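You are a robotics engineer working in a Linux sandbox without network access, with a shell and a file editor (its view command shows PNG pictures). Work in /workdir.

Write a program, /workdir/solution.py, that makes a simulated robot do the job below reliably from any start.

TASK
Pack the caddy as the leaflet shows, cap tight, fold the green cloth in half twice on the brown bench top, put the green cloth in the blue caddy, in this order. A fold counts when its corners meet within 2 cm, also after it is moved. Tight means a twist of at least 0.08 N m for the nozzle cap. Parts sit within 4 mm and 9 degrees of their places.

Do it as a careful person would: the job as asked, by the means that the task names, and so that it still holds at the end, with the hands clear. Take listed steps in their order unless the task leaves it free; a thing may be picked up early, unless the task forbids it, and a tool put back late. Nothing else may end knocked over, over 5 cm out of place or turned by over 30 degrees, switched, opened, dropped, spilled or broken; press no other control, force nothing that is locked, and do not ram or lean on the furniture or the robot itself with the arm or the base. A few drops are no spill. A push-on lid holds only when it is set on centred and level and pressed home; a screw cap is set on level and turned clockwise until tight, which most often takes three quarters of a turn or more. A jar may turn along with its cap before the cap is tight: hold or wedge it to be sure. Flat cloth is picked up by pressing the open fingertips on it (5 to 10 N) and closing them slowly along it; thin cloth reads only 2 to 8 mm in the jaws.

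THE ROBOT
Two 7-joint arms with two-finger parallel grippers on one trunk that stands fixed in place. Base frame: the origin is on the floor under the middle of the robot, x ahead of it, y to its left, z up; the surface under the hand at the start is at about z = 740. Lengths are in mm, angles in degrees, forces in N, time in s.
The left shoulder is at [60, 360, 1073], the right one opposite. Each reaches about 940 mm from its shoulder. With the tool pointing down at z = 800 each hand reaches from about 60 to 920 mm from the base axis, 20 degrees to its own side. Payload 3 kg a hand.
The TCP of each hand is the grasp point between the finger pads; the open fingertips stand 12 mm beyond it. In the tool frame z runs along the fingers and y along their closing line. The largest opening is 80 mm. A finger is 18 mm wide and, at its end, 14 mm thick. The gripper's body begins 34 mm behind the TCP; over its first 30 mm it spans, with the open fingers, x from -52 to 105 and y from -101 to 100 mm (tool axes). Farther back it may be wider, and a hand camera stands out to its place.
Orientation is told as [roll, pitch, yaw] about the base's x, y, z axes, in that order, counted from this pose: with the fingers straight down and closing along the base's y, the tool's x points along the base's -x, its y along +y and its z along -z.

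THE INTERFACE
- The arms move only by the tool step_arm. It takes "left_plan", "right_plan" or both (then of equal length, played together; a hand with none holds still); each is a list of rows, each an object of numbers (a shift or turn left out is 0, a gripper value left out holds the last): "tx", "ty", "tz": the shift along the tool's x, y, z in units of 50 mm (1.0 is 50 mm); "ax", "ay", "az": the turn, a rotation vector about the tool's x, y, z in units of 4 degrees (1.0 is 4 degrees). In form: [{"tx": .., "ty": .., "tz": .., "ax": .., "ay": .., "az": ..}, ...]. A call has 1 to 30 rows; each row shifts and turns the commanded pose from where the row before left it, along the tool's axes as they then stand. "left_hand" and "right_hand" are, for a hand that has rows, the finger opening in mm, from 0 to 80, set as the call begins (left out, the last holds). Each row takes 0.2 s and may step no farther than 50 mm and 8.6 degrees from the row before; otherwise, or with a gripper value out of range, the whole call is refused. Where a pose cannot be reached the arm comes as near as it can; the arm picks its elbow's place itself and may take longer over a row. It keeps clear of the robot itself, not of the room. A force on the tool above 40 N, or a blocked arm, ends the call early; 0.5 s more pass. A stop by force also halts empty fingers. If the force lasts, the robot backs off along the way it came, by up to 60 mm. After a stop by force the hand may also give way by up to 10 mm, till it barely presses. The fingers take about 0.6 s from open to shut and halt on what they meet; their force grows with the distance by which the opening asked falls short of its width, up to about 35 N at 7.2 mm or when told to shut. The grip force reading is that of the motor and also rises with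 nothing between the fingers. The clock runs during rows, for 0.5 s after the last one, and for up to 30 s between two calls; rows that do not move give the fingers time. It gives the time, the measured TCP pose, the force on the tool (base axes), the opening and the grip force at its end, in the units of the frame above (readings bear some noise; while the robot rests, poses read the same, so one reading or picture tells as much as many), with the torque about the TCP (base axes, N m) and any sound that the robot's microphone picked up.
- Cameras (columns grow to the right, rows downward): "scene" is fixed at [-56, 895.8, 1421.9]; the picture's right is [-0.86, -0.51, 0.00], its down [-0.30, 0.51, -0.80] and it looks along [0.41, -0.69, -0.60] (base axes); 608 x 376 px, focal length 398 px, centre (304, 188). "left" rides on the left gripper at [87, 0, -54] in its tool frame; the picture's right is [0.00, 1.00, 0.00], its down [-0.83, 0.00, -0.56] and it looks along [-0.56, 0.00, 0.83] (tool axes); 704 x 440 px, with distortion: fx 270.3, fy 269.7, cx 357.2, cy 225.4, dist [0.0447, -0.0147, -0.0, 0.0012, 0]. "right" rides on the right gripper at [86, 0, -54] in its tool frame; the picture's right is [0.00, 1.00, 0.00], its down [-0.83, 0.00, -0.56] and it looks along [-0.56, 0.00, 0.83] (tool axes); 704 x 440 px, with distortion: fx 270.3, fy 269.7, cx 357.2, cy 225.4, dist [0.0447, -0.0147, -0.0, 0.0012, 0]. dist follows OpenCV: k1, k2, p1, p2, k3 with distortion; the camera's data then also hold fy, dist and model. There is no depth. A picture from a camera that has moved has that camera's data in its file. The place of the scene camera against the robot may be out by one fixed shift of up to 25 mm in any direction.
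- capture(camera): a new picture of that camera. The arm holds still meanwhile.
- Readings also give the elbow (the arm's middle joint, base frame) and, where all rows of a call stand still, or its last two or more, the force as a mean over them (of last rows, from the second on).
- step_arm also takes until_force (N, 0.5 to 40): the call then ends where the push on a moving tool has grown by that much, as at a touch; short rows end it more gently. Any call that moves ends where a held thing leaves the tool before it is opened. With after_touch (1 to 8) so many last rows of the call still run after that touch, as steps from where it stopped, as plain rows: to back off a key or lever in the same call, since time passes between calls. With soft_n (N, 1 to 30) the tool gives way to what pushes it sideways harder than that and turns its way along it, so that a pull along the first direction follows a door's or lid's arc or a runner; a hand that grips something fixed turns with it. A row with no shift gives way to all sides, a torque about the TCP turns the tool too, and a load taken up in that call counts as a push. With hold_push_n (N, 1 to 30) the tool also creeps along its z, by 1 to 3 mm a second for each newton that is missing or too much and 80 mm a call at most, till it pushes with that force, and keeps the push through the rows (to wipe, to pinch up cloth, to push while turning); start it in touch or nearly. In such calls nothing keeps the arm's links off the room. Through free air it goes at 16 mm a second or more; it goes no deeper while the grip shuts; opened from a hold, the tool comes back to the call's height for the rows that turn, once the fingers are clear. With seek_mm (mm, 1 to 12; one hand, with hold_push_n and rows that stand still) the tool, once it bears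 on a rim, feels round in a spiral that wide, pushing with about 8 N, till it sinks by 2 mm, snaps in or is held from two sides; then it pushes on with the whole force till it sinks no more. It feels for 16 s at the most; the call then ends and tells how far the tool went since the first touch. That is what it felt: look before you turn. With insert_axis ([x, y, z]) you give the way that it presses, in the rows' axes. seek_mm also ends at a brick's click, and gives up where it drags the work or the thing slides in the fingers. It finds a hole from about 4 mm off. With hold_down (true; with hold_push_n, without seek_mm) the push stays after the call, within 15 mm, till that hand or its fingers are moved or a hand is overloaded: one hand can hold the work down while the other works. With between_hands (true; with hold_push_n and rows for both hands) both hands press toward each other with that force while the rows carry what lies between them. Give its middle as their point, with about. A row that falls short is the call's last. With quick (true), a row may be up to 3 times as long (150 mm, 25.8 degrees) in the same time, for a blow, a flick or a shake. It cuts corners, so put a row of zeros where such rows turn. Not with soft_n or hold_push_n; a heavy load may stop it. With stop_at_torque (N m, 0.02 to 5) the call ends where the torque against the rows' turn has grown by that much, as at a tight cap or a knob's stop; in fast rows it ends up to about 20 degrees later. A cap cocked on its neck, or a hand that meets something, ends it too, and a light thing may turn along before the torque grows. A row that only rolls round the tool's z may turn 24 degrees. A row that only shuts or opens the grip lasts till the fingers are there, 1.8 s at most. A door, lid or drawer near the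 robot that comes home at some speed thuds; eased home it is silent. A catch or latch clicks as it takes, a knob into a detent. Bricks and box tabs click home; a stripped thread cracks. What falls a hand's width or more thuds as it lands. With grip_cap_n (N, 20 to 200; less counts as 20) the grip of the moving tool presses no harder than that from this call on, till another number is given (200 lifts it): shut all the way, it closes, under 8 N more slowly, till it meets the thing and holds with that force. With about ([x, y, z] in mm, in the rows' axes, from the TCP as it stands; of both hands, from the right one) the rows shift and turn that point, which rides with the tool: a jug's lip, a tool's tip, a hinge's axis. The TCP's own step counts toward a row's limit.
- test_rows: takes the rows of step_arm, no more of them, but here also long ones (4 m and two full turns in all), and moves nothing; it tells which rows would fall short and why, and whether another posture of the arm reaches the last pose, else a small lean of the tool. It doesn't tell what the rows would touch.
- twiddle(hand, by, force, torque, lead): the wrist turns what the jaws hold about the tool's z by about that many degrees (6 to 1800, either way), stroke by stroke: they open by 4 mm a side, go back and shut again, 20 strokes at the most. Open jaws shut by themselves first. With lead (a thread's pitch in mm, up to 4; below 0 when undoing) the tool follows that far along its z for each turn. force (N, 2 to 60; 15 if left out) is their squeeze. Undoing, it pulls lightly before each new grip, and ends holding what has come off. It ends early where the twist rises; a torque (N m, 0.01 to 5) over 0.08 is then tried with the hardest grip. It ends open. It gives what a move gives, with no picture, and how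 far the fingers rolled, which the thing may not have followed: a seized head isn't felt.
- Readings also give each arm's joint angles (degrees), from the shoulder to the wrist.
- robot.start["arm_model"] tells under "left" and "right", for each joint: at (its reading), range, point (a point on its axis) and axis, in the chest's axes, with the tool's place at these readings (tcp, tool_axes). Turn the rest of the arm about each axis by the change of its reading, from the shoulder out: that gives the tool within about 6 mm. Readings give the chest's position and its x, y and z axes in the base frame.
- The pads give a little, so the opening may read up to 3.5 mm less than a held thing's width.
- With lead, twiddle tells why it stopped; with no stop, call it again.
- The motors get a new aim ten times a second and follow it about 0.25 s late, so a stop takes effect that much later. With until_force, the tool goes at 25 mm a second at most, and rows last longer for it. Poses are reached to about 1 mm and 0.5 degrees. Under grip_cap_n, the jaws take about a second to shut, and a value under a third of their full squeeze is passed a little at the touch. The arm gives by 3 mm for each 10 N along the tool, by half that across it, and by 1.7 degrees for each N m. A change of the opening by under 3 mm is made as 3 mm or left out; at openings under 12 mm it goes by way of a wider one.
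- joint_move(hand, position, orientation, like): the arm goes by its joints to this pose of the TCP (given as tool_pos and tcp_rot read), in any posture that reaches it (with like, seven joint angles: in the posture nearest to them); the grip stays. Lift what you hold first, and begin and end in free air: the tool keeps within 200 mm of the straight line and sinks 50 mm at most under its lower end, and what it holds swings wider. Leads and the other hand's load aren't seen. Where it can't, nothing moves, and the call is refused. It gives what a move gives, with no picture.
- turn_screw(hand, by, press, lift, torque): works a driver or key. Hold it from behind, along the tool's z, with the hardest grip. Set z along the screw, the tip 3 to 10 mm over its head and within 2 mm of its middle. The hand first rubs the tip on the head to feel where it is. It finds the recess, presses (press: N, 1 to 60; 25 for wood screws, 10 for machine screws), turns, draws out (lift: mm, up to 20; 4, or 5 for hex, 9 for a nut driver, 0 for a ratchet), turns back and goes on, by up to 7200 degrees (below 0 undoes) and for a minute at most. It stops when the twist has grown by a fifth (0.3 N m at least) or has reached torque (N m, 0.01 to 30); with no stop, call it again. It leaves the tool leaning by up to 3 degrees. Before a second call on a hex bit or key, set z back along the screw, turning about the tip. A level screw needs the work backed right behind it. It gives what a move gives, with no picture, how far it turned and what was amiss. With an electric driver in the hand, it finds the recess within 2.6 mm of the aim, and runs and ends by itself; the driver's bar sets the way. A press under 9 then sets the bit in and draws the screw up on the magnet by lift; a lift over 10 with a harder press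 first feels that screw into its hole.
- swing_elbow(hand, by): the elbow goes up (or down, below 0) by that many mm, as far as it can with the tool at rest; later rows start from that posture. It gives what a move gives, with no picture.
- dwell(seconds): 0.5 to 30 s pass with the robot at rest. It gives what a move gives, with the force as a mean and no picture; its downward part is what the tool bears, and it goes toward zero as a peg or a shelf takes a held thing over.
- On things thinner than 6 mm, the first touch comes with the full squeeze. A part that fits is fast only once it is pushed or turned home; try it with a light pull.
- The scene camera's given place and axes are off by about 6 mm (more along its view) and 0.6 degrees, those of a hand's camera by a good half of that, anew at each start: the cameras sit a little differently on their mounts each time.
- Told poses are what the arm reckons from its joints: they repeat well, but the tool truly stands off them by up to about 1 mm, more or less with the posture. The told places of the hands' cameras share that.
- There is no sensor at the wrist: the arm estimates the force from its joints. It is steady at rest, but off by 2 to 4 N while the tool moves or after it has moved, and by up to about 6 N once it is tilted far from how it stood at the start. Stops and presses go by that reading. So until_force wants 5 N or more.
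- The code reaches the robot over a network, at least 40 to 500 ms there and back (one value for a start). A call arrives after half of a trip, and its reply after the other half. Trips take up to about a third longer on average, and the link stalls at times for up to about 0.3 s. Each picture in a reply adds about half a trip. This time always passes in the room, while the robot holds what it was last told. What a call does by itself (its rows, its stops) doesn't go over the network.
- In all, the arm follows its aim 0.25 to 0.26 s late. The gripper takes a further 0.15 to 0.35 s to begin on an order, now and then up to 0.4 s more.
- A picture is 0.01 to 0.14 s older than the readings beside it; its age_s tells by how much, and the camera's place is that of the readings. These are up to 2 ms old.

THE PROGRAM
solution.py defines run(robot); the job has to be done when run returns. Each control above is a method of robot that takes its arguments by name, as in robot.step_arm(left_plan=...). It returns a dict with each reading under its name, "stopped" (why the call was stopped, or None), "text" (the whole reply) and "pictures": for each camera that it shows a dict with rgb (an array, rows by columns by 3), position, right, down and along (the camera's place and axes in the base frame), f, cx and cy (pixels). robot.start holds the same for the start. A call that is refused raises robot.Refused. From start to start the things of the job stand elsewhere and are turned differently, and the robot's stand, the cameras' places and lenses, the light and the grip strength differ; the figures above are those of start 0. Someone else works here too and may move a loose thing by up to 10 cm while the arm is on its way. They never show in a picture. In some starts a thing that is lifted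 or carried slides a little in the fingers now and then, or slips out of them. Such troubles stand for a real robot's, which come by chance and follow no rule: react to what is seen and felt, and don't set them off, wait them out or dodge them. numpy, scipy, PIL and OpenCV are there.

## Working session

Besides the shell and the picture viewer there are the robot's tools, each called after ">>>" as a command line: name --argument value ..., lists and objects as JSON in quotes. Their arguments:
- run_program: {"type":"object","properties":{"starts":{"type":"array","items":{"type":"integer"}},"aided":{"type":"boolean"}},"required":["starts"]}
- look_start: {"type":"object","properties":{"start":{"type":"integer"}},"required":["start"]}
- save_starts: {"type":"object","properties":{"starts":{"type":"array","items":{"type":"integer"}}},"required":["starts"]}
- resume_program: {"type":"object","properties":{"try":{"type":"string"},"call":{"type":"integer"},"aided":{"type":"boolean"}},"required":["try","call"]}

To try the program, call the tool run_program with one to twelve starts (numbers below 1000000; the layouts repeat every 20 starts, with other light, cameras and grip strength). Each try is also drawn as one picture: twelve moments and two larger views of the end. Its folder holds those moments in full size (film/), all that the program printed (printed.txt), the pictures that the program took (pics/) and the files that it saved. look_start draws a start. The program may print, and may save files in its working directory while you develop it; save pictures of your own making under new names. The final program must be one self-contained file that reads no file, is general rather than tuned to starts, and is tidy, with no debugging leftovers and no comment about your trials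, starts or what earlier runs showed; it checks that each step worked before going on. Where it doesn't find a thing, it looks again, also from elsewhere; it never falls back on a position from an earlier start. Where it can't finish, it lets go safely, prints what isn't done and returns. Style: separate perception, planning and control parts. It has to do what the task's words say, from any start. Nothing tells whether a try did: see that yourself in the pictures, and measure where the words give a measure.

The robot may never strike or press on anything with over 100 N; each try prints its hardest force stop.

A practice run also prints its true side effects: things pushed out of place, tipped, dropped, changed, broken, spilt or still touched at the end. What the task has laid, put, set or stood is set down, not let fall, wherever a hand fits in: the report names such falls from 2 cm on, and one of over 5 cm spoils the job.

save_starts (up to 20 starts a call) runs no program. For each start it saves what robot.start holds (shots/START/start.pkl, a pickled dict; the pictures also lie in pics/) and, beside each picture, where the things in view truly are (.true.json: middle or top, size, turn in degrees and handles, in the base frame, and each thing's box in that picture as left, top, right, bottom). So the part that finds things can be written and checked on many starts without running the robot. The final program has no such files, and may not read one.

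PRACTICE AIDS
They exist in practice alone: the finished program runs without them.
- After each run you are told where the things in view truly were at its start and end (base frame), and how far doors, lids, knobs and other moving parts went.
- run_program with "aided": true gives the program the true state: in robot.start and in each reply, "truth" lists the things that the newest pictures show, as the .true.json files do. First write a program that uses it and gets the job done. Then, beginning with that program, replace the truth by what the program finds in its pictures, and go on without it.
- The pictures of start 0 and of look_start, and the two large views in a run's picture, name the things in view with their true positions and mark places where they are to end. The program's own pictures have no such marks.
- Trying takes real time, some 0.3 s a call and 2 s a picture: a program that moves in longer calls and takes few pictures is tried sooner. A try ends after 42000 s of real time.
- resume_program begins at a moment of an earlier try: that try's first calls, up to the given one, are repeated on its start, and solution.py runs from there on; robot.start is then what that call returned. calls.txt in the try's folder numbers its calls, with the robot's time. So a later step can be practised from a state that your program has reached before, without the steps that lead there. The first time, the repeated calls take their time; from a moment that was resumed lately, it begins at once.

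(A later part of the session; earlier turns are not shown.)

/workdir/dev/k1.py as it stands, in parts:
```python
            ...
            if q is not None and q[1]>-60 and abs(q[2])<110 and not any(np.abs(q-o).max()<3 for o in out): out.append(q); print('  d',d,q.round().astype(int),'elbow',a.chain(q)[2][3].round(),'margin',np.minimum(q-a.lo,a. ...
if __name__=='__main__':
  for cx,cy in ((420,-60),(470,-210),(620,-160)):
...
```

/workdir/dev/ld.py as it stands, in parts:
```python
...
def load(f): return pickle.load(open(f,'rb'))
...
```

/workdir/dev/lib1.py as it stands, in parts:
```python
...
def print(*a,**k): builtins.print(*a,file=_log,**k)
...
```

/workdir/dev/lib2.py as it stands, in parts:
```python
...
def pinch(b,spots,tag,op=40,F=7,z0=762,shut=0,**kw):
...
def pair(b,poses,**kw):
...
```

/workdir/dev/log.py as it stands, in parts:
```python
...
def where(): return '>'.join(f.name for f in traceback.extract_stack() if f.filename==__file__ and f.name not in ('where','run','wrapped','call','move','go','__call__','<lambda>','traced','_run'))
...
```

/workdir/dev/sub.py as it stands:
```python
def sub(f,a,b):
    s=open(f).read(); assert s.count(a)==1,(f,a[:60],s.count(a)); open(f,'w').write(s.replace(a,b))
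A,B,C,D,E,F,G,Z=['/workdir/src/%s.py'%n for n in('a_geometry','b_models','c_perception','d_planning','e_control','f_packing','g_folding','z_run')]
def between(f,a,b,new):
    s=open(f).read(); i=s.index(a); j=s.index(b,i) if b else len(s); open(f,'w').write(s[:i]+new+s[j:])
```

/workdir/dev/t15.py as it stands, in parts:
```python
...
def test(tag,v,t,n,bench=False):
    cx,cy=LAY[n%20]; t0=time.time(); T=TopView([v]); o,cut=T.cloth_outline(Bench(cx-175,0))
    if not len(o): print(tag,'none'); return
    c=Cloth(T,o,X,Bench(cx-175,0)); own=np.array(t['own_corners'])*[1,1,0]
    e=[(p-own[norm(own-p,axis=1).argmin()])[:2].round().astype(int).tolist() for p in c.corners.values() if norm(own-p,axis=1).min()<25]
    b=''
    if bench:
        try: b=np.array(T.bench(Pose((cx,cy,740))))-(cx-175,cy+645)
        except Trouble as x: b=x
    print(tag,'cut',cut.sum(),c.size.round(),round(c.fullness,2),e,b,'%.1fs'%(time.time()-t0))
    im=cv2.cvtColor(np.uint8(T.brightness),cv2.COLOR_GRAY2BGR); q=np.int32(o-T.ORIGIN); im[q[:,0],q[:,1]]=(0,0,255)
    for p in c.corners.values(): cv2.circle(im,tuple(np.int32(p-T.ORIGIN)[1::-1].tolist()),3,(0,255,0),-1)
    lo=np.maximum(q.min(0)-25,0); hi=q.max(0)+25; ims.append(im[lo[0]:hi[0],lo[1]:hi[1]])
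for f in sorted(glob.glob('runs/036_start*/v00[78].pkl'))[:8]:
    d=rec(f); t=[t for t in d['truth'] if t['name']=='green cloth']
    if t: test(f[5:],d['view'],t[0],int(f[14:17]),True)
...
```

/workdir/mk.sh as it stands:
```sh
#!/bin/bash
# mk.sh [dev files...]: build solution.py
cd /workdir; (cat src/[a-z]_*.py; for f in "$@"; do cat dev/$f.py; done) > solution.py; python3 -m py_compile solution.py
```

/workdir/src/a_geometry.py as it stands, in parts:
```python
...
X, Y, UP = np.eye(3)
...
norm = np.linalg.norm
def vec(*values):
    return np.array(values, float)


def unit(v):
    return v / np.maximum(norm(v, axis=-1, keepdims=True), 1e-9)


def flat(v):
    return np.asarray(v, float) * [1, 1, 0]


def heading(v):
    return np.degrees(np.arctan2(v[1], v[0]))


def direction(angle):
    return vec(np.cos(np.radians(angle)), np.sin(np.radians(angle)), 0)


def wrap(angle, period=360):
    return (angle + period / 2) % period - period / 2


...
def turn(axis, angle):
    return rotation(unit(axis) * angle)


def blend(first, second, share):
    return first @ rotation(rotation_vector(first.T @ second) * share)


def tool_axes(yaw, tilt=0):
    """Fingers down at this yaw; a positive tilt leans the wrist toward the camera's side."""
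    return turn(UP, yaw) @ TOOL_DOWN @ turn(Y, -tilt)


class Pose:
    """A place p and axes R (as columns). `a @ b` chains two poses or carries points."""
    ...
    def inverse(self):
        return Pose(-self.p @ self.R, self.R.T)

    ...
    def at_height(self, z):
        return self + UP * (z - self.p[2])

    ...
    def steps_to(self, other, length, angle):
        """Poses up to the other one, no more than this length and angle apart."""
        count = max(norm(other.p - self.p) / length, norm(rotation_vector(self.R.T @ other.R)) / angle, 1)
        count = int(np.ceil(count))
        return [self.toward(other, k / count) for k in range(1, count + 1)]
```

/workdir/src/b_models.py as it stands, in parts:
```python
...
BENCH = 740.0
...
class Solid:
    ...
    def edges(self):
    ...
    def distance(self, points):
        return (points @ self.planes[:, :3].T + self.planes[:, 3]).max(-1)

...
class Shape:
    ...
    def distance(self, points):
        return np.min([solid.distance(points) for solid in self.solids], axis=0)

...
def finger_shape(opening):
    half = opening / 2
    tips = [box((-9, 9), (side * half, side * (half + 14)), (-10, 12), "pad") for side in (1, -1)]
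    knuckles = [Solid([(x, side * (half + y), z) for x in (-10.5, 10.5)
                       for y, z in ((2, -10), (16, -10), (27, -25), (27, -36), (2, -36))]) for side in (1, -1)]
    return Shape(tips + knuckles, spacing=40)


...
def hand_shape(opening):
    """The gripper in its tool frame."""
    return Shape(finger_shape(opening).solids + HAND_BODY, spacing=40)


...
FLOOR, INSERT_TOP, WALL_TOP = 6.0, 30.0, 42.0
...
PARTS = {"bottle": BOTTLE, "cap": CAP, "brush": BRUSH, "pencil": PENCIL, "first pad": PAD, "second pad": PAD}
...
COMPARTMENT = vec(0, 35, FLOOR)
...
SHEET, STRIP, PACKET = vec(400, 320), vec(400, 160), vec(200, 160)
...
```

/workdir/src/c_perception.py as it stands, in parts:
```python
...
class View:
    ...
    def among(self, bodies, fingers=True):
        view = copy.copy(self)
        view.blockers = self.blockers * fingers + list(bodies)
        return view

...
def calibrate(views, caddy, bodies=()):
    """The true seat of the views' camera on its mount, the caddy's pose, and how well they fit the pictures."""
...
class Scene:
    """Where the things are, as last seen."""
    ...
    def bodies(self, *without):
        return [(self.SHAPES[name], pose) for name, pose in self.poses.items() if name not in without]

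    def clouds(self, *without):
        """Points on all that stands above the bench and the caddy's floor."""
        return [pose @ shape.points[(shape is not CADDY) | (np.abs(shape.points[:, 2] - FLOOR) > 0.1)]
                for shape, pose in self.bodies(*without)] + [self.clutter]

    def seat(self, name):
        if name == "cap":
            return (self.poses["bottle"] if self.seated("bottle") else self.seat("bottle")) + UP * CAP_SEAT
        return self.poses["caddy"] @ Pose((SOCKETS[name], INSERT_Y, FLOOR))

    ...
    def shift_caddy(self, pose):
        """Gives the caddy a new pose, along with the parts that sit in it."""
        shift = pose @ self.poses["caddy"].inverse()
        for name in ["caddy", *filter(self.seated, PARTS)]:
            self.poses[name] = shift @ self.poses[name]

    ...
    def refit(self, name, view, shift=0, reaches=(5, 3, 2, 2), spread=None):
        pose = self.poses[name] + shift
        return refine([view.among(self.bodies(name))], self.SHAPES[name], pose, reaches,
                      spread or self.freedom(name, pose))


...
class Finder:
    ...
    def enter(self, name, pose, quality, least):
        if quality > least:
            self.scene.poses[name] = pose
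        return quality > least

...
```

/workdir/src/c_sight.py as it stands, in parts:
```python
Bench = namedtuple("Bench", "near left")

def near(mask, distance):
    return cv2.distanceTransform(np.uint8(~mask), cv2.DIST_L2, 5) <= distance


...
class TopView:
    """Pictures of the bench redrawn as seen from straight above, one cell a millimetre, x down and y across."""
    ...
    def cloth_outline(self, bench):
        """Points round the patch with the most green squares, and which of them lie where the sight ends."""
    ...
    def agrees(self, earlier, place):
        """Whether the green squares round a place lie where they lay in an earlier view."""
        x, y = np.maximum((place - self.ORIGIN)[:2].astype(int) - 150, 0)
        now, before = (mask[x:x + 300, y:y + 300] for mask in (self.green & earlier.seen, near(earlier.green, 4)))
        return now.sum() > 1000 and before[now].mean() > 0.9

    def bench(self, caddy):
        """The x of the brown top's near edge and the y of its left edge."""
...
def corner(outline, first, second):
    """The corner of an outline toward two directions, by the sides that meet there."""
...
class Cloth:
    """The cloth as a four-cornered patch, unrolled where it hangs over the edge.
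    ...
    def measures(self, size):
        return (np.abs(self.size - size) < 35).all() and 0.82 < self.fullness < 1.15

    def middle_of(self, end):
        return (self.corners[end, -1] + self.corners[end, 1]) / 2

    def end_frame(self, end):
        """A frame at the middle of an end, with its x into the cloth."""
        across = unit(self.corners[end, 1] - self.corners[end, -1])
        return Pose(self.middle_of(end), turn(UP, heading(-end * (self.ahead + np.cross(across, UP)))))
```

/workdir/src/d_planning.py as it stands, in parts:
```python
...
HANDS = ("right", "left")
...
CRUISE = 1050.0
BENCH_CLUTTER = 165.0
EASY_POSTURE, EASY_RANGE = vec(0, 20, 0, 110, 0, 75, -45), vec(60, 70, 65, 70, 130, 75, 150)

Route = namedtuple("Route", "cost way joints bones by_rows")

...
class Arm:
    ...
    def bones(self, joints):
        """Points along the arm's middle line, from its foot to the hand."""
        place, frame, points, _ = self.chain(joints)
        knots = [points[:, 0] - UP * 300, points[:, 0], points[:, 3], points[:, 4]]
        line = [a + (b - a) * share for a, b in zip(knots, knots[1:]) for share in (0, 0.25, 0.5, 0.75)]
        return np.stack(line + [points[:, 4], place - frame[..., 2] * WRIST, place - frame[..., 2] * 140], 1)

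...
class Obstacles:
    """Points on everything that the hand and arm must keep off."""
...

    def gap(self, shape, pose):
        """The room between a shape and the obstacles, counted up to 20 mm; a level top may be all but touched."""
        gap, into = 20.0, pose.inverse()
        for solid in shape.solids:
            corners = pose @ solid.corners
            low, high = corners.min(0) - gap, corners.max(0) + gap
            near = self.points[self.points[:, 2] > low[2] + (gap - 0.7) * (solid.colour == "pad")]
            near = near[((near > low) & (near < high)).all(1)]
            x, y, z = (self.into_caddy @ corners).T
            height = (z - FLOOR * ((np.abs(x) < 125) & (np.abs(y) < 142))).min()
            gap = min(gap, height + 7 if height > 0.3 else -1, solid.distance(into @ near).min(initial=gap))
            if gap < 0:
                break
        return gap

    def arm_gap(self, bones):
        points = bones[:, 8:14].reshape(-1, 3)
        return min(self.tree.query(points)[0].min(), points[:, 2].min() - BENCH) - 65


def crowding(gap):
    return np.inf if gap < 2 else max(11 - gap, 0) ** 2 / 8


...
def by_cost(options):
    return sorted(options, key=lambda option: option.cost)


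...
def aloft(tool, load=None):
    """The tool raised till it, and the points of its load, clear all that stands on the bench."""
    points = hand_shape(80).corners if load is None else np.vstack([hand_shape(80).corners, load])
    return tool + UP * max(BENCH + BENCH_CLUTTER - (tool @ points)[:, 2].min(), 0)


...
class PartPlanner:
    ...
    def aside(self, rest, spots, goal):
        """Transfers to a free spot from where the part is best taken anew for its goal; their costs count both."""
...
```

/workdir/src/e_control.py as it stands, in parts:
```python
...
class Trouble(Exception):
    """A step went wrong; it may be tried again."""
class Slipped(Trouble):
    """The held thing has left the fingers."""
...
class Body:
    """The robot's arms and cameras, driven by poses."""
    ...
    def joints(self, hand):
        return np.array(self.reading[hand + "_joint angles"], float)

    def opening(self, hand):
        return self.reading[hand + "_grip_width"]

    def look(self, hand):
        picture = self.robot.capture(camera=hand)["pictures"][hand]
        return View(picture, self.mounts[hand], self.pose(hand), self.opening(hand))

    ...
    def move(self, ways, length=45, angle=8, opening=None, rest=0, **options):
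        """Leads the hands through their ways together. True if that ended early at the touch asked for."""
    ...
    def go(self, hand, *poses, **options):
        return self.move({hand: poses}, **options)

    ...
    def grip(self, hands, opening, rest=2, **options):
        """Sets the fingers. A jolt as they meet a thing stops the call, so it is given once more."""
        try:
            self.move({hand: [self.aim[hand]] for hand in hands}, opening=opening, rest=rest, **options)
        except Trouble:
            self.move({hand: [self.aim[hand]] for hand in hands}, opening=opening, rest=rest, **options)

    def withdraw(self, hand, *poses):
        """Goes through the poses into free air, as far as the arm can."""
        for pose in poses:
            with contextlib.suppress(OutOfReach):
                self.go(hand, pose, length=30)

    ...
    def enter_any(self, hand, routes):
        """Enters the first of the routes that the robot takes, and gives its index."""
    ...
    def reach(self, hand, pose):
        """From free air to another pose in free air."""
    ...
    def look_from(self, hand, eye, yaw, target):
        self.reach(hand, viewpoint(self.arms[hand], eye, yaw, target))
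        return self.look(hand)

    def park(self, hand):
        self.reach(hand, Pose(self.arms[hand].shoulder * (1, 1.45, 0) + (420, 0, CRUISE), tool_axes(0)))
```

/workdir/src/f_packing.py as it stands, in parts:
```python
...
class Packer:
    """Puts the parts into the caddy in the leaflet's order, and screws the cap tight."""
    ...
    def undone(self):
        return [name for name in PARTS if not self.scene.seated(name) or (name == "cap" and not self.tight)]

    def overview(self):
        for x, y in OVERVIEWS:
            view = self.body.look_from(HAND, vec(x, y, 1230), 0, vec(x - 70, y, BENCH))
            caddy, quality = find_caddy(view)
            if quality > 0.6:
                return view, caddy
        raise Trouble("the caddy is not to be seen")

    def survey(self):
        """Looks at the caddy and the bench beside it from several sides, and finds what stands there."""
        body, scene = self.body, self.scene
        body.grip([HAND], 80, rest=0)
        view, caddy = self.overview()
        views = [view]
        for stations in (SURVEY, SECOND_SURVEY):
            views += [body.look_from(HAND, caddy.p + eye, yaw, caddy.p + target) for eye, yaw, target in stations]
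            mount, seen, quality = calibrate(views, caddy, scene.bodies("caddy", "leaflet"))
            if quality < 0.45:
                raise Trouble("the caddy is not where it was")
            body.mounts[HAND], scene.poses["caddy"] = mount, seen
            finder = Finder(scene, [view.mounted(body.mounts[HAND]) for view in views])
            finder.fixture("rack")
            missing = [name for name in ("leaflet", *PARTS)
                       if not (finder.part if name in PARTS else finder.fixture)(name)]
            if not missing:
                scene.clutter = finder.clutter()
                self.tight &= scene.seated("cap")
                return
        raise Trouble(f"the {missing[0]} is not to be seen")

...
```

View /workdir/dev/v.png

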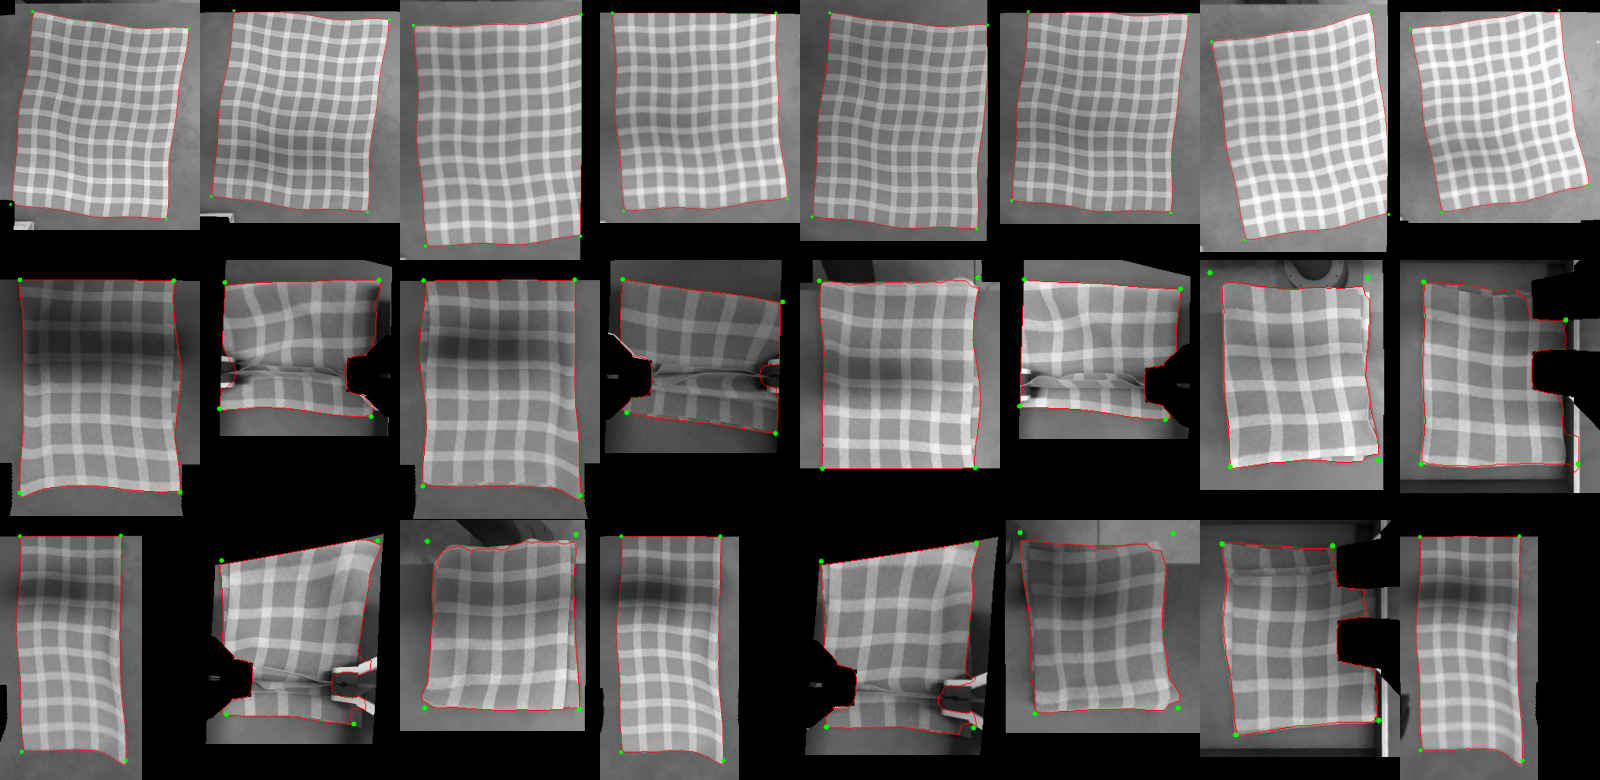

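```bash
cd /workdir; sed -i 's/def near(/def around(/; s/\bnear(/around(/g' src/c_sight.py
cat > src/d_two_hands.py <<'E'


SIDE = {"right": -1, "left": 1}
OVERHANG = 29.0
INSET = 22.0
SPREAD = 3.0
ARMS_APART = 135.0

Duet = namedtuple("Duet", "cost routes label")
Figure = namedtuple("Figure", "label options")
Option = namedtuple("Option", "cost way")


def neighbours(bench):
    """Points round the room that things on the next bench may take up."""
    x, y, z = np.mgrid[0:600:14, 45:300:14, 0:150:14].reshape(3, -1)
    top = np.where(x < 230, 70, 140)
    shell = (z == top) | ((z < top) & (y == 45)) | ((z > 70) & (x == 238))
    return np.c_[x + bench.near, y + bench.left, z + BENCH][shell]


def hem_up(hand, lean):
    """Tool axes for holding an edge that runs along y from its end, with the wrist leaning outward."""
    return tool_axes(90 * SIDE[hand], -lean)


def lift_and_lay(pinch, end, swing):
    """From a pinch on the sheet's middle line: up till both halves hang, turned by the swing, and down toward +y."""
    half, R = SHEET[1] / 2 + 2, turn(UP, swing) @ pinch.R
    laying = ((-half - 20, half + 22, 0), (20 - half, half - 8, 0), (10 - half / 2, half / 2 + 8, 4), (-27, 47, 8),
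              (0, 25, 8), (0, 55, 8), (5, 135, 0))
    return ([aloft(pinch), pinch + UP * 80, pinch, pinch.at_height(BENCH + half + 25)]
            + [Pose(end + (0, y, BENCH + z), turn(X, -lean) @ R) for y, z, lean in laying])


def to_overhang(hand, bench, y, height):
    """Sideways onto cloth that hangs over the near edge, one finger above it and one below.

    The nearer the edge is to the robot, the less the wrist may stand toward it.
    """
    side = SIDE[hand]
    slant = 9 if hand == "left" else np.interp(bench.near, (245, 295, 345), (4, 7.5, 9))
    tool = Pose((bench.near - 36 + 2 * slant, y, BENCH + height),
                turn(UP, side * slant) @ turn(X, -side * 70) @ tool_axes(0))
    above = tool + (0, side * 66, 95)
    return [aloft(above), above, tool + Y * side * 62, tool]


def peel(hand, clamp, lean, steps, spread=0):
    """From the clamp, steps (ahead, up, share of the turn that brings the hem up, share of a yaw that eases it)."""
    ease = 30 * (hand == "right")
    return [Pose(clamp.p + (x, SIDE[hand] * spread * share, z),
                 turn(UP, ease * yaw) @ blend(clamp.R, hem_up(hand, lean), share)) for x, z, share, yaw in steps]


def wipe_off(tool, onward):
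    """With the fingers a little open: lays the hem over, and goes up."""
    end = Pose(tool.p + onward * 50, turn(np.cross(UP, onward), -10) @ tool.R)
    return [end, end + UP * 30, Pose(tool.p + UP * 130, end.R)]


def fold_over(hand, clamp, lean, pull):
    """The strip's near end in an arc to its far end; at first the whole strip is drawn nearer by the pull."""
    steps = ((0, 82, 0, 0), (35, 88, 0.3, 0.7), (95, 110, 1, 1), (175, 160, 1, 0.8), (290, 80, 1, 0.2), (350, 18, 1, 0))
    way = [pose + X * -pull for pose in peel(hand, clamp, lean, steps, SPREAD)]
    return way + wipe_off(way[-1], X)[::2]


def carry_over(hand, clamp, lean, place):
    """The packet lifted till it hangs, and laid toward the robot with this hand's end along a place's y."""
    way = peel(hand, clamp, 45, ((0, 82, 0, 0), (35, 90, 0.3, 0.7), (100, 130, 1, 1), (160, 245, 1, 0.8)))
    laying = ((95, 251), (108, 205), (85, 180), (25, 114), (-30, 56), (-55, 32), (-95, 32), (-100, 64), (-40, 170))
    return way + [place @ Pose((x, 0, z), hem_up(hand, lean)) for x, z in laying]


def shove_way(press, swing, goal, inside):
    """Fingers pressed on the cloth turn it by the swing, if need be farther inside the bench, and draw it to a goal."""
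    stop = Pose(goal + X * np.clip(press.p[0] - goal[0], 0, inside)).at_height(press.p[2]).p
    overshoot = np.clip(swing / 30, -3, 3)
    way = [Pose(press.p + (stop - press.p) * share, turn(UP, (swing + overshoot) * share) @ press.R)
           for share in np.arange(1, 7) / 6]
    end = Pose(goal, turn(UP, swing) @ press.R).at_height(press.p[2])
    return [aloft(press), press + UP * 80, press + UP * 8, *way, end, aloft(end)]


class ClothPlanner:
    """Finds ways for one arm, or for both together, to work on the cloth."""

    def __init__(self, arms, states, scene, bench):
        self.arms, self.states, self.bench, self.caddy = arms, states, bench, scene.poses["caddy"]
        self.obstacles = Obstacles(scene.clouds() + [neighbours(bench)], self.caddy)

    def routes(self, hand, options, opening):
        """For each option, the routes in which the hand and the arm keep off the obstacles."""
        found = self.arms[hand].routes([option.way for option in options], *self.states[hand])
        for option, routes in zip(options, found):
            poses = (pose for a, b in zip(option.way[1:], option.way[2:]) for pose in a.steps_to(b, 60, 30)) if routes else ()
            cost = option.cost + crowding(self.obstacles.least_gap(hand_shape(opening), poses))
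            yield [route._replace(cost=route.cost + cost) for route in routes
                   if cost < np.inf and self.obstacles.arm_gap(route.bones) > 0]

    def duets(self, figures, opening):
        """The best pairs of routes, each from the options of one figure, in which the arms keep apart."""
        routes = {hand: self.routes(hand, [option for figure in figures for option in figure.options[hand]], opening)
                  for hand in HANDS}
        pairs, shape = [], hand_shape(opening)
        for figure in figures:
            rights, lefts = (by_cost(route for _ in figure.options[hand] for route in next(routes[hand]))[:24]
                             for hand in HANDS)
            for right, left in itertools.product(rights, lefts):
                gap = norm(right.bones[:, :, None] - left.bones[:, None], axis=3).min()
                if gap > ARMS_APART:
                    cost = right.cost + left.cost + max(190 - gap, 0) / 2
                    pairs.append(Duet(cost, {"right": right, "left": left}, figure.label))

        @functools.lru_cache(None)
        def hands_apart(*ways):
            return min(shape.distance(a.inverse() @ b @ shape.points).min() for a, b in zip(*ways))

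        found = []
        for duet in by_cost(pairs)[:150]:
            cost = duet.cost + crowding(hands_apart(*(tuple(route.way) for route in duet.routes.values())) - 4)
            found += [duet._replace(cost=cost)] * (cost < np.inf)
        return by_cost(found)

    def first_fold(self, cloth):
        """Both hands pinch the sheet's long middle line; it ends along x, to the left of the free edges."""
        along, figures = unit(cloth.middle_of(1) - cloth.middle_of(-1)), []
        pinches = {hand: cloth.middle_of(SIDE[hand]) - along * SIDE[hand] * 20 + UP * (BENCH + 25) for hand in HANDS}
        span, swing = norm(pinches["left"] - pinches["right"]), -heading(along)
        x = max(self.bench.near + 210, 480)
        for dx, dy in ((20 * (x < 500), 0), (0, 0), (20, 35)):
            crease = vec(x + dx, self.caddy.p[1] + 355 + dy, 0)
            figures.append(Figure(None, {hand: [
                Option(abs(tilt) / 8, lift_and_lay(Pose(pinches[hand], tool_axes(yaw - swing, tilt)),
                                                   crease + X * SIDE[hand] * span / 2, swing))
                for yaw in (0, 180) for tilt in (0, -15, 15, -28, 28)] for hand in HANDS}))
        return self.duets(figures, 50)

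    def second_fold(self, ends):
        """For each pair of y at which the strip's near corners may lie."""
        figures = []
        for (right, left), pull in itertools.product(ends, (0, 35, 70)[:1 + 2 * (self.bench.near > 320)]):
            ways = self.clamps(right, left, 7)
            for leans in ({"right": 45, "left": 45}, {"right": 55, "left": 30}):
                cost = pull / 40 + abs(leans["left"] - 45) / 5
                figures.append(Figure((right, left), {hand: [
                    Option(cost, way + fold_over(hand, way[-1], leans[hand], pull))] for hand, way in ways.items()}))
        return self.duets(figures, 18)

    def stowing(self, ends, shifts=(7, 12, 17), rises=(0, 6)):
        """For each pair of y at which the packet's near corners may lie."""
        figures, leans = [], {"right": (30, 24, 18), "left": (45, 50)}
        for (right, left), shift, rise in itertools.product(ends, shifts, rises):
            ways, half = self.clamps(right, left, 9), (left - right) / 2 - INSET
            places = {hand: self.caddy @ Pose(COMPARTMENT + (0, shift + SIDE[hand] * half, rise)) for hand in HANDS}
            figures.append(Figure((right, left), {hand: [
                Option(rise / 6 + abs(lean - leans[hand][0]) / 10, way + carry_over(hand, way[-1], lean, places[hand]))
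                for lean in leans[hand]] for hand, way in ways.items()}))
        return self.duets(figures, 18)

    def clamps(self, right, left, height):
        return {"right": to_overhang("right", self.bench, right + INSET, height),
                "left": to_overhang("left", self.bench, left - INSET, height)}

    def edge_places(self):
        """Pairs of y between which the folded cloth could hang over the near edge."""
        first = max(self.caddy.p[1] + 390, 250)
        return [(left - PACKET[1], left) for left in np.arange(first, self.bench.left - 60, 20)]

    def shoves(self, frame, swing, goal, presses, inside=0):
        """Hands and routes that turn a frame of the cloth by the swing and take it to the goal.

        presses: where the fingers may press, as (cost, place in that frame, yaw in that frame).
        """
        found, after = [], Pose(goal, turn(UP, swing) @ frame.R)
        for hand, arm in self.arms.items():
            options = []
            for (cost, spot, yaw), flip, tilt in itertools.product(presses, (0, 180), (0, -18, 18)):
                press = (frame @ Pose(spot, tool_axes(yaw + flip, tilt))).at_height(BENCH + 16 + abs(tilt) / 9)
                way = shove_way(press, swing, after @ spot, inside)
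                places = np.array([pose.p for pose in way])
                # Close to its own shoulder the arm cannot press gently.
                if norm(flat(places - arm.shoulder), axis=1).min() > 385 and places[:, 0].min() > self.bench.near + 45:
                    options.append(Option(cost + abs(tilt) / 3, way))
            if options:
                found += [(hand, route) for routes in self.routes(hand, options, 78) for route in routes]
        return sorted(found, key=lambda pair: pair[1].cost)
E
cat > src/g_folding.py <<'E'

# ======================================================================================
# The job: the cloth
# ======================================================================================

CALIBRATION = (((-60, 200, 330), -60, (0, 30, 0)), ((100, 130, 330), -90, (30, 30, 0)))
LANDING = 22.0
STRIP_PRESSES = [(abs(x - 170) / 8, vec(x, 0, 0), 0) for x in (170, 130, 210)]
PACKET_PRESSES = [(0, vec(100, 0, 0), 90), (8, vec(120, 0, 0), 90)]


class Folder:
    """Folds the cloth in half twice on the bench, and lays it in the caddy.

    The first fold is made by the middle line. Folded cloth cannot be pinched from above: it is slid
    a little over the bench's edge, and both hands clamp it there.
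    """

    def __init__(self, body, scene):
        self.body, self.scene, self.bench = body, scene, None
        self.centre, self.ahead, self.folds, self.stowed = None, X, 0, False
        self.edge_places, self.shoves = {}, 0

    def planner(self):
        states = {hand: (self.body.joints(hand), self.body.aim[hand]) for hand in HANDS}
        return ClothPlanner(self.body.arms, states, self.scene, self.bench)

    def prepare(self):
        """Finds how the left camera sits, and the bench's edges."""
        body, scene, caddy = self.body, self.scene, self.scene.poses["caddy"]
        body.park("right")
        body.grip(["left"], 80, rest=0)
        views = [body.look_from("left", caddy.p + eye, yaw, caddy.p + target) for eye, yaw, target in CALIBRATION]
        mount, seen, quality = calibrate(views, caddy, scene.bodies("caddy", "leaflet"))
        if quality < 0.45:
            self.find_caddy()
            raise Trouble("the caddy is not where it was")
        body.mounts["left"] = mount
        spot = caddy.p + (-20, 440, 0)
        self.bench = TopView([body.look_from("left", spot + UP * 450, -90, spot)], BENCH).bench(seen)
        self.centre = flat(caddy.p) + (70, 390, 0)

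    def find_caddy(self):
        """Looks whether the caddy still stands where it did, and follows it if not."""
        body, scene = self.body, self.scene
        spot = scene.poses["caddy"] @ COMPARTMENT
        view = body.look_from("right", spot + (-60, 0, 380), 0, spot)
        body.park("right")
        seen, quality = scene.refit("caddy", view)
        if quality < 0.5:
            seen, quality = find_caddy(view)
        if quality < 0.5:
            raise Trouble("the caddy is not to be seen")
        scene.shift_caddy(seen)

    def find_cloth(self):
        """Looks from above, and from elsewhere till the whole cloth is in the picture."""
        self.body.park("right")
        height, spot = (470, 400, 330)[self.folds], self.centre + UP * BENCH - X * 60 * (self.folds > 0)
        for yaw, rise in ((-90, 0), (-90, 60), (0, 60), (-45, 100)):
            view = self.body.look_from("left", spot - direction(yaw) * 35 + UP * min(height + rise, 520), yaw, spot)
            top = TopView([view], BENCH + 2 + self.folds)
            with contextlib.suppress(Trouble):
                outline, cut = top.cloth_outline(self.bench)
                cloth = Cloth(top, outline, self.ahead, self.bench)
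                spot = cloth.centre + UP * BENCH
                if cut.sum() < 12:
                    self.centre, self.ahead = cloth.centre, cloth.ahead
                    return cloth
        raise Trouble("the cloth is not to be seen as a whole")

    def confirm(self, cloth, hand, place):
        """Just before the hand meets the cloth at a place: it must lie as it did."""
        if not TopView([self.body.look(hand)], BENCH + 2 + self.folds).agrees(cloth.top, place):
            raise Trouble("the cloth is not where it was")

    def begin(self, duets, what):
        """Takes both hands to the start of the best duet that the arms enter, and gives its ways."""
        for k, duet in enumerate(duets[:6]):
            try:
                for hand in reversed(HANDS):
                    self.body.enter(hand, duet.routes[hand] if k == 0 else duet.routes[hand]._replace(by_rows=False))
                return {hand: route.way for hand, route in duet.routes.items()}
            except Trouble:
                self.body.park("right")
        raise Trouble(f"the arms find no way to {what}")

    def play(self, ways, first, last=None, **options):
        self.body.move({hand: way[first:last] for hand, way in ways.items()}, **options)

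    def touch_down(self, hand):
        if not self.body.go(hand, self.body.aim[hand].at_height(BENCH + 6), length=1.5, until_force=5):
            raise Trouble("the fingers did not meet the bench")

    def empty_hands(self):
        return [hand for hand in HANDS if self.body.opening(hand) < 1]

    def check_hold(self):
        if self.empty_hands():
            raise Slipped("the cloth is not in both hands")

    def shove(self, cloth, frame, swing, goal, presses, inside=0):
        """Presses the open fingers on the cloth and slides it; where the arms cannot do it all, a part of it."""
        body, planner = self.body, self.planner()
        self.shoves += 1
        for share in (1, 0.5):
            aim = frame.p + (goal - frame.p) * share
            if share < 1 and abs(swing) > 45:
                aim = cloth.centre + (goal + X * (PACKET[0] / 2 + inside) - cloth.centre) * share
                aim = aim + turn(UP, swing * share) @ (frame.p - cloth.centre)
            found = planner.shoves(frame, swing * share, aim, presses, inside)
            if found and found[0][1].cost < 45:
                break
        if not found:
            raise Trouble("the arms find no way to slide the cloth")
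        hand, routes = found[0][0], [route for hand, route in found if hand == found[0][0]]
        if hand == "right":
            body.park("left")
        way = routes[body.enter_any(hand, routes)].way
        body.go(hand, way[1], opening=78, length=35)
        self.confirm(cloth, hand, way[2].p)
        body.go(hand, way[2], length=25)
        self.touch_down(hand)
        level = body.aim[hand].p[2]
        self.ahead = turn(UP, swing * share) @ cloth.ahead
        self.centre = aim + turn(UP, swing * share) @ (cloth.centre - frame.p)
        body.go(hand, body.aim[hand], body.aim[hand], *(pose.at_height(level) for pose in way[3:-1]), length=14, hold_push_n=6)
        body.withdraw(hand, aloft(body.aim[hand]))

    def fold_sheet(self, cloth):
        body, duets = self.body, self.planner().first_fold(cloth)
        if (not duets or duets[0].cost > 70) and self.shoves < 2:
            goal = vec(max(self.bench.near + 235, 480), self.scene.poses["caddy"].p[1] + 355, 0)
            frame = Pose(cloth.centre, turn(UP, heading(goal - cloth.centre)))
            return self.shove(cloth, frame, 0, goal, [(abs(x - 60) / 8, vec(x, 0, 0), 0) for x in (60, 0, 110)])
        ways = self.begin(duets, "fold the cloth")
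        self.play(ways, 1, 2, opening=50, length=35)
        self.confirm(cloth, "left", ways["left"][2].p)
        self.play(ways, 2, 3, length=25)
        hands = HANDS
        for _ in range(3):
            for hand in hands:
                self.touch_down(hand)
            body.grip(hands, 0, rest=3, hold_push_n=8)
            hands = self.empty_hands()
            if not hands:
                break
            body.move({hand: [body.aim[hand] + UP * 12] for hand in hands})
            body.grip(hands, 60, rest=1)
        else:
            raise Trouble("the fingers did not pinch the cloth")
        self.play(ways, 3, 5, length=30, rest=2)
        self.check_hold()
        self.play(ways, 5, 9, length=20)
        body.grip(HANDS, 60, rest=1)
        self.play(ways, 9)
        self.ahead, self.centre = X, flat(sum(way[8].p for way in ways.values()) / 2) - Y * STRIP[1] / 2

    def clamp_overhang(self, cloth, end, plan, presses):
        """Clamps an end of the cloth with both hands and gives their ways; or, if it isn't ready, slides it there."""
        planner, frame = self.planner(), cloth.end_frame(end)
        right, left = (cloth.corners[end, -end * SIDE[hand]] for hand in HANDS)
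        misses, slack = self.bench.near - OVERHANG - vec(right[0], left[0]), 1 + max(self.shoves - 1, 0) / 2
        if abs(misses.mean() + 1) < 4 * slack and np.abs(misses).max() < 7 * slack:
            duets = plan(planner, [(right[1], left[1])])
            if duets and (duets[0].cost < self.edge_places.get(end, duets[0]).cost + 15 or self.shoves > 2):
                return self.clamp(cloth, duets)
        if end not in self.edge_places:
            duets = plan(planner, planner.edge_places())
            if not duets:
                raise Trouble("the arms find no place to take the cloth at the edge")
            self.edge_places[end] = duets[0]
        goal, swing = vec(self.bench.near - OVERHANG, np.mean(self.edge_places[end].label), 0), -heading(frame.R[:, 0])
        self.shove(cloth, frame, swing, goal, presses, inside=55 * (abs(swing) > 30))

    def clamp(self, cloth, duets):
        body, ways = self.body, self.begin(duets, "take the cloth at the edge")
        self.play(ways, 1, 2, opening=80, length=30)
        self.confirm(cloth, "right", ways["right"][3].p + X * 100)
        self.play(ways, 2, 3, length=16)
        self.play(ways, 3, 4, length=20)
        body.grip(HANDS, 0, rest=3)
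        if self.empty_hands():
            body.grip(HANDS, 80)
            body.move({hand: way[2::-1] for hand, way in ways.items()}, length=20)
            self.shoves = 0
            raise Trouble("the fingers did not close on the cloth's end")
        return ways

    def far_corners(self):
        """The strip's far corners, seen from the hands that hold its other end above it."""
        body = self.body
        fingers = [(finger_shape(round(body.opening(hand))), body.pose(hand)) for hand in HANDS]
        views = [body.look(hand).among([other]) for hand, other in zip(HANDS, reversed(fingers))]
        outline, cut = TopView(views, BENCH + 3).cloth_outline(self.bench)
        outline = outline[~cut & (outline[:, 0] > max(pose.p[0] for _, pose in fingers) + 15)]
        if len(outline) < 100:
            raise Trouble("the cloth's far end is not to be seen")
        return {hand: corner(outline, X, Y * SIDE[hand]) for hand in HANDS}

    def fold_strip(self, cloth):
        body, ways = self.body, self.clamp_overhang(cloth, -1, ClothPlanner.second_fold, STRIP_PRESSES)
        if not ways:
            return
        hems = {hand: way[3].p[0] - cloth.corners[-1, SIDE[hand]][0] for hand, way in ways.items()}
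        span = ways["left"][9].p[1] - ways["right"][9].p[1]
        self.play(ways, 4, 9, length=22)
        self.check_hold()
        landing, onward = {hand: way[9] for hand, way in ways.items()}, X
        for short, height in ((8, 30), (0, 25)):
            with contextlib.suppress(Trouble):
                far = self.far_corners()
                skew = heading(far["left"] - far["right"]) - 90
                onward, across = turn(UP, np.clip(skew, -8, 8))[:, :2].T
                if norm(flat(far["right"] - landing["right"].p)) < 90:
                    first = far["right"] + across * (INSET - SPREAD)
                    landing = {hand: Pose(first + across * span * (hand == "left") - onward * (hems[hand] + LANDING),
                                          turn(UP, heading(onward)) @ way[9].R) for hand, way in ways.items()}
            body.move({hand: [(pose + onward * -short).at_height(BENCH + height)] for hand, pose in landing.items()},
                      length=18, rest=1)
        body.grip(HANDS, 18, rest=1)
        body.move({hand: wipe_off(body.aim[hand], onward) for hand in HANDS}, length=15)
        self.ahead, self.centre = onward, flat(sum(pose.p for pose in landing.values()) / 2) - onward * 60

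    def stow(self, cloth):
        if not self.shoves:
            self.find_caddy()
        body, ways = self.body, self.clamp_overhang(cloth, 1, ClothPlanner.stowing, PACKET_PRESSES)
        if not ways:
            return
        self.play(ways, 4, 9, length=24, rest=2)
        self.check_hold()
        self.play(ways, 9, 14, length=20, rest=1)
        for hand in HANDS:
            body.grip([hand], 18, rest=1)
        self.centre = flat(self.scene.poses["caddy"] @ COMPARTMENT)
        self.play(ways, 14, length=15)

    def in_caddy(self, cloth):
        places = self.scene.poses["caddy"].inverse() @ list(cloth.corners.values()) - COMPARTMENT
        return (np.abs(places[:, :2]) < (135, 117)).all()

    def step(self):
        """Looks how the cloth lies, and does the next thing that is needed."""
        if not self.bench:
            self.prepare()
        cloth = self.find_cloth()
        folds = [k for k, size in enumerate((SHEET, STRIP, PACKET)) if cloth.measures(size)]
        if not folds:
            raise Trouble("the cloth does not lie flat")
        if folds[0] != self.folds:
            self.folds, self.shoves = folds[0], 0
        self.stowed = self.folds == 2 and self.in_caddy(cloth)
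        if not self.stowed:
            (self.fold_sheet, self.fold_strip, self.stow)[self.folds](cloth)

    def recover(self):
        """Lets go of the cloth just above the bench, and takes the hands into free air."""
        body = self.body
        body.grip(HANDS, 60)
        for hand in HANDS:
            body.withdraw(hand, aloft(body.aim[hand]))

    def run(self):
        """True once the cloth shows folded twice in the caddy."""
        troubles = 0
        for _ in range(22):
            try:
                self.step()
            except Trouble as trouble:
                print("Cloth:", trouble)
                troubles += 1
                with contextlib.suppress(Trouble):
                    self.recover()
            if self.stowed or troubles > 5:
                break
        return self.stowed
E
cat > src/z_run.py <<'E'


def run(robot):
    body, scene = Body(robot), Scene()
    packer, folder = Packer(body, scene), Folder(body, scene)
    if not packer.run():
        print("Not done: packing the caddy (" + ", ".join(packer.undone()) + "), folding the cloth, stowing it.")
    elif not folder.run():
        print("Not done:", "folding the cloth, stowing it." if folder.folds < 2 else "stowing the cloth.")
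    else:
        print("Done.")
    for hand in HANDS:
        with contextlib.suppress(Trouble):
            body.park(hand)
E
cat > /tmp/e.py <<'E'
exec(open('/workdir/dev/sub.py').read())
between(D,'    def gap(self, shape, pose):','    def arm_gap','''    def gap(self, shape, pose, floor=True):
        """The room between a shape and the obstacles, counted up to 20 mm; a level top may be all but touched."""
        gap, into = 20.0, pose.inverse()
        for solid in shape.solids:
            corners = pose @ solid.corners
            low, high = corners.min(0) - gap, corners.max(0) + gap
            near = self.points[self.points[:, 2] > low[2] + (gap - 0.7) * (solid.colour == "pad")]
            gap = solid.distance(into @ near[((near > low) & (near < high)).all(1)]).min(initial=gap)
            if floor:
                x, y, z = (self.into_caddy @ corners).T
                height = (z - FLOOR * ((np.abs(x) < 125) & (np.abs(y) < 142))).min()
                gap = min(gap, height + 7 if height > 0.3 else -1)
            if gap < 0:
                break
        return gap

    def least_gap(self, shape, poses):
        """The least room over the poses, leaving the bench aside."""
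        gap = 20.0
        for pose in poses:
            if gap >= 0 and self.tree.query(pose @ shape.points, distance_upper_bound=40)[0].min() < 40:
                gap = min(gap, self.gap(shape, pose, floor=False))
        return gap

''')
sub(E,'''        self.reach(hand, Pose(self.arms[hand].shoulder * (1, 1.45, 0) + (420, 0, CRUISE), tool_axes(0)))''','''        pose = Pose(PARKING[hand], tool_axes(0))
        if len(self.aim[hand].steps_to(pose, 20, 10)) > 1:
            self.reach(hand, pose)''')
sub(D,'BENCH_CLUTTER = 165.0','PARKING = {"right": (480, -280, CRUISE), "left": (480, 680, CRUISE)}\nBENCH_CLUTTER = 165.0')
E
python3 /tmp/e.py; ./mk.sh; cat dev/t12.py; ls shots; ls runs/045_start220 | head -5; ls runs/045_start220/*.pkl | tail -1
```

```text
exec(open('/workdir/dev/ld.py').read())
d=lambda T:'(%d,%d)'%(wrap(heading(T.R[:,1])-90),round(np.degrees(np.arctan2(-T.R[2,0],-T.R[2,2]))))
class R: pass
def setup(n):
    a=sorted(glob.glob(f'runs/03[67]_start{n}'))[-1]; r=R(); r.start=load('shots/%d/start.pkl'%(n%20))
    f='/tmp/sc%d.pkl'%n; sc=Scene()
    if os.path.exists(f):
        p,sc.clutter=load(f); sc.poses={k:Pose(*v) for k,v in p.items()}
    else:
        views=[rec(f'{a}/v00{k}.pkl')['view'] for k in range(5)]
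        m,caddy,q=calibrate(views,find_caddy(views[0])[0]); sc.poses['caddy']=caddy; F=Finder(sc,[v.mounted(m) for v in views])
        ok=[F.part(name) if name in PARTS else F.fixture(name) for name in ['rack','leaflet',*PARTS]]; sc.clutter=F.clutter()
        pickle.dump(({k:(v.p,v.R) for k,v in sc.poses.items()},sc.clutter),open(f,'wb'))
    return Packer(Body(r),sc)
0
1
10
11
12
13
14
15
16
17
18
19
2
3
4
5
6
7
8
9
calls.txt
film
film.png
log.txt
pics
runs/045_start220/v093.pkl
```

```bash
cd /workdir; cat > /tmp/e.py <<'E'
exec(open('/workdir/dev/sub.py').read())
T='/workdir/src/d_two_hands.py'; S='/workdir/src/c_sight.py'
between(T,'    def shoves(self',None,'''    def shoves(self, cloth, swing, goal, presses):
        """Routes, best first, in which one hand turns the cloth by the swing and takes its centre to the goal.

        presses: where the fingers may press, as (cost, pose) from the cloth's centre with x ahead.
        Where no arm can do it all at once, the routes do half of it.
        """
        frame, inside = Pose(cloth.centre, turn(UP, heading(cloth.ahead))), 55 * (abs(swing) > 30)
        swings, found = [swing] + [swing - 360 * np.sign(swing)] * int(abs(swing) > 150), []
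        for share, penalty in ((1, 0), (0.5, 35)):
            end = goal if share == 1 else (frame.p + goal + X * inside) / 2
            for (hand, arm), angle in itertools.product(self.arms.items(), np.multiply(swings, share)):
                after, options = Pose(end, turn(UP, angle) @ frame.R), []
                for (cost, spot), flip, tilt in itertools.product(presses, (0, 180), (0, -18, 18)):
                    press = frame @ spot @ Pose(UP * (BENCH + 16 + abs(tilt) / 9), tool_axes(flip, tilt))
                    way = shove_way(press, angle, after @ spot.p, inside)
                    places = np.array([pose.p for pose in way])
                    if (norm(flat(places - arm.shoulder), axis=1).min() > GENTLE_REACH
                            and places[:, 0].min() > self.bench.near + 45):
                        options.append(Option(cost + penalty + abs(tilt) / 3, way))
                found += [Shove(route.cost, hand, route, after)
                          for routes in self.routes(hand, options, 78) for route in routes] if options else []
            if any(shove.cost < 45 for shove in found):
                break
        return by_cost(found)
''')
sub(T,'ARMS_APART = 135.0\n','ARMS_APART = 135.0\nGENTLE_REACH = 385.0  # nearer to its shoulder than this, an arm cannot press gently\n')
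sub(T,'Option = namedtuple','Shove = namedtuple("Shove", "cost hand route after")\nOption = namedtuple')
between(S,'    def end_frame',None,'''    def heading_at(self, end):
        """The heading of `ahead`, halfway to square with one end."""
        return heading(self.ahead + np.cross(unit(self.corners[end, 1] - self.corners[end, -1]), UP))
''')
between(G,'    def shove(self','    def fold_sheet','''    def shove(self, cloth, swing, goal, presses):
        """Presses the open fingers on the cloth and slides it."""
        body, shoves = self.body, self.planner().shoves(cloth, swing, goal, presses)
        self.shoves += 1
        if not shoves:
            raise Trouble("the arms find no way to slide the cloth")
        hand = shoves[0].hand
        shoves = [shove for shove in shoves if shove.hand == hand]
        body.park("left" if hand == "right" else "right")
        shove = shoves[body.enter_any(hand, [shove.route for shove in shoves])]
        way = shove.route.way
        body.go(hand, way[1], opening=78, length=35)
        self.confirm(cloth, hand, way[2].p)
        body.go(hand, way[2], length=25)
        self.touch_down(hand)
        press = body.aim[hand]
        self.centre, self.ahead = shove.after.p, shove.after.R[:, 0]
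        body.go(hand, press, press, *(pose.at_height(press.p[2]) for pose in way[3:-1]), length=14, hold_push_n=6)
        body.withdraw(hand, aloft(body.aim[hand]))

''')
between(G,'            frame = Pose(cloth.centre, turn(UP, heading(goal','        ways = self.begin(duets, "fold','''            toward = turn(UP, heading(goal - cloth.centre) - heading(cloth.ahead))
            return self.shove(cloth, 0, goal, [(abs(x - 60) / 8, Pose(R=toward) @ Pose(X * x)) for x in (60, 0, 110)])
''')
sub(G,'planner, frame = self.planner(), cloth.end_frame(end)','planner = self.planner()')
between(G,'        goal, swing = vec(self.bench.near','    def clamp(self','''        swing = wrap(heading(X * -end) - cloth.heading_at(end))
        goal = vec(self.bench.near - OVERHANG, np.mean(self.edge_places[end].label), 0)
        self.shove(cloth, swing, goal + turn(UP, swing) @ (cloth.centre - cloth.middle_of(end)), presses)

''')
between(G,'STRIP_PRESSES =','\n\n\nclass Folder','''STRIP_PRESSES = [(abs(x + 30) / 8, Pose(X * x)) for x in (-30, -70, 10)]
PACKET_PRESSES = [(abs(x) / 3, Pose(X * x, turn(UP, 90))) for x in (0, -20)]''')
E
python3 /tmp/e.py; ./mk.sh; cat > dev/t16.py <<'E'
exec(open('/workdir/dev/ld.py').read())
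import json
class R: pass
dd=lambda T:'(%d,%d)'%(wrap(heading(T.R[:,1])-90),round(np.degrees(np.arctan2(-T.R[2,0],-T.R[2,2]))))
class Fake(Cloth):
    def __init__(s,c):
        s.corners=c; length,width=(sum(key[k]*p for key,p in c.items())/2 for k in (0,1)); s.centre=sum(c.values())/4; s.ahead=unit(length+np.cross(width,UP))
def rect(c,size,a): return Fake({(e,s):flat(c)+direction(a)*e*size[0]/2+direction(a+90)*s*size[1]/2 for e in(-1,1) for s in(-1,1)})
def setup(n):
    r=R(); r.start=load('shots/%d/start.pkl'%n); t=json.load(open('shots/%d/pics/000_scene.true.json'%n)); t=t['things'] if isinstance(t,dict) else t
    t={x['name']:x for x in t}; sc=Scene(); LAY=[(420,-60),(570,-110),(570,-110),(520,-110),(470,-160),(520,-160),(520,-60),(470,-210),(520,-110),(520,-210),(570,-210),(570,-210),(470,-110),(570,-160),(620,-160),(570,-60),(470,-110),(520,-210),(470,-110),(520,-160)]
    cx,cy=LAY[n]; sc.poses['caddy']=Pose((cx,cy,740))
    for k in PARTS: sc.poses[k]=sc.seat(k)
    sc.poses['leaflet']=Pose((cx+277,cy-130,740))
    F=Folder(Body(r),sc); F.bench=Bench(cx-175,cy+645); own=flat(t['green cloth']['own_corners']); m=own.mean(0)
    return F,Fake({(e,s):own[np.argmax((own-m)@(e/400,s/320,0))] for e in(-1,1) for s in(-1,1)}),cx,cy
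def sd(d,k): return 'NONE' if not d else 'c%.0f n%d %s '%(d[0].cost,len(d),np.round(d[0].label) if d[0].label else '')+' '.join('%s%.0f%s%s'%(h[0],r.cost,dd(r.way[k]),r.way[k].p.round().astype(int)) for h,r in d[0].routes.items())
def ss(s): return 'NONE' if not s else 'c%.0f %s %s->%s to %s %.0f'%(s[0].cost,s[0].hand,dd(s[0].route.way[1]),dd(s[0].route.way[-1]),s[0].after.p.round(),heading(s[0].after.R[:,0]))
if __name__=='__main__':
  for n in map(int,sys.argv[1:]):
    F,c,cx,cy=setup(n); P=F.planner(); t=time.time(); T=lambda:'%.0fs'%(time.time()-t)
    d=P.first_fold(c); print(n,(cx,cy),c.centre.round(),round(heading(c.ahead)),'F1',sd(d,2),T())
    x=(d[0].routes['left'].way[8].p+d[0].routes['right'].way[8].p)/2 if d else vec(cx+35,cy+355,0)
    d=P.second_fold(P.edge_places()); print('   F2',sd(d,9),T())
    if not d: continue
    y=np.mean(d[0].label); print('   S1',ss(P.shoves(rect(x-Y*70,STRIP,0),0,vec(cx-175-29+200,y,0),STRIP_PRESSES)),T()); px=d[0].routes['left'].way[9].p[0]-60
    d=P.stowing(P.edge_places(),(12,),(6,)); print('   ST',sd(d,13),T())
    if not d: continue
    print('   S2',ss(P.shoves(rect(vec(px,y,0),PACKET,0),180,vec(cx-175-29+100,np.mean(d[0].label),0),PACKET_PRESSES)),T())
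    print('   ST',sd(P.stowing([d[0].label]),13),T())
E
export OMP_NUM_THREADS=1; (timeout 550 python3 dev/t16.py 0 1 3 4 5 6 7 9 > /tmp/o1 2>&1 &  timeout 550 python3 dev/t16.py 10 12 13 14 15 16 17 18 > /tmp/o2 2>&1; wait); cat /tmp/o1 /tmp/o2
```

```text
Traceback (most recent call last):
  File "/workdir/dev/t16.py", line 22, in <module>
    d=P.first_fold(c); print(n,(cx,cy),c.centre.round(),round(heading(c.ahead)),'F1',sd(d,2),T())
  File "/workdir/src/d_two_hands.py", line 140, in first_fold
    return self.duets(figures, 50)
           ~~~~~~~~~~^^^^^^^^^^^^^
  File "/workdir/src/d_two_hands.py", line 125, in duets
    found += [duet._replace(cost=cost)] * (cost < np.inf)
             ~~~~~~~~~~~~~~~~~~~~~~~~~~~^~~~~~~~~~~~~~~~~
TypeError: can't multiply sequence by non-int of type 'numpy.bool'
Traceback (most recent call last):
  File "/workdir/dev/t16.py", line 22, in <module>
    d=P.first_fold(c); print(n,(cx,cy),c.centre.round(),round(heading(c.ahead)),'F1',sd(d,2),T())
  File "/workdir/src/d_two_hands.py", line 140, in first_fold
    return self.duets(figures, 50)
           ~~~~~~~~~~^^^^^^^^^^^^^
  File "/workdir/src/d_two_hands.py", line 125, in duets
    found += [duet._replace(cost=cost)] * (cost < np.inf)
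             ~~~~~~~~~~~~~~~~~~~~~~~~~~~^~~~~~~~~~~~~~~~~
TypeError: can't multiply sequence by non-int of type 'numpy.bool'
```

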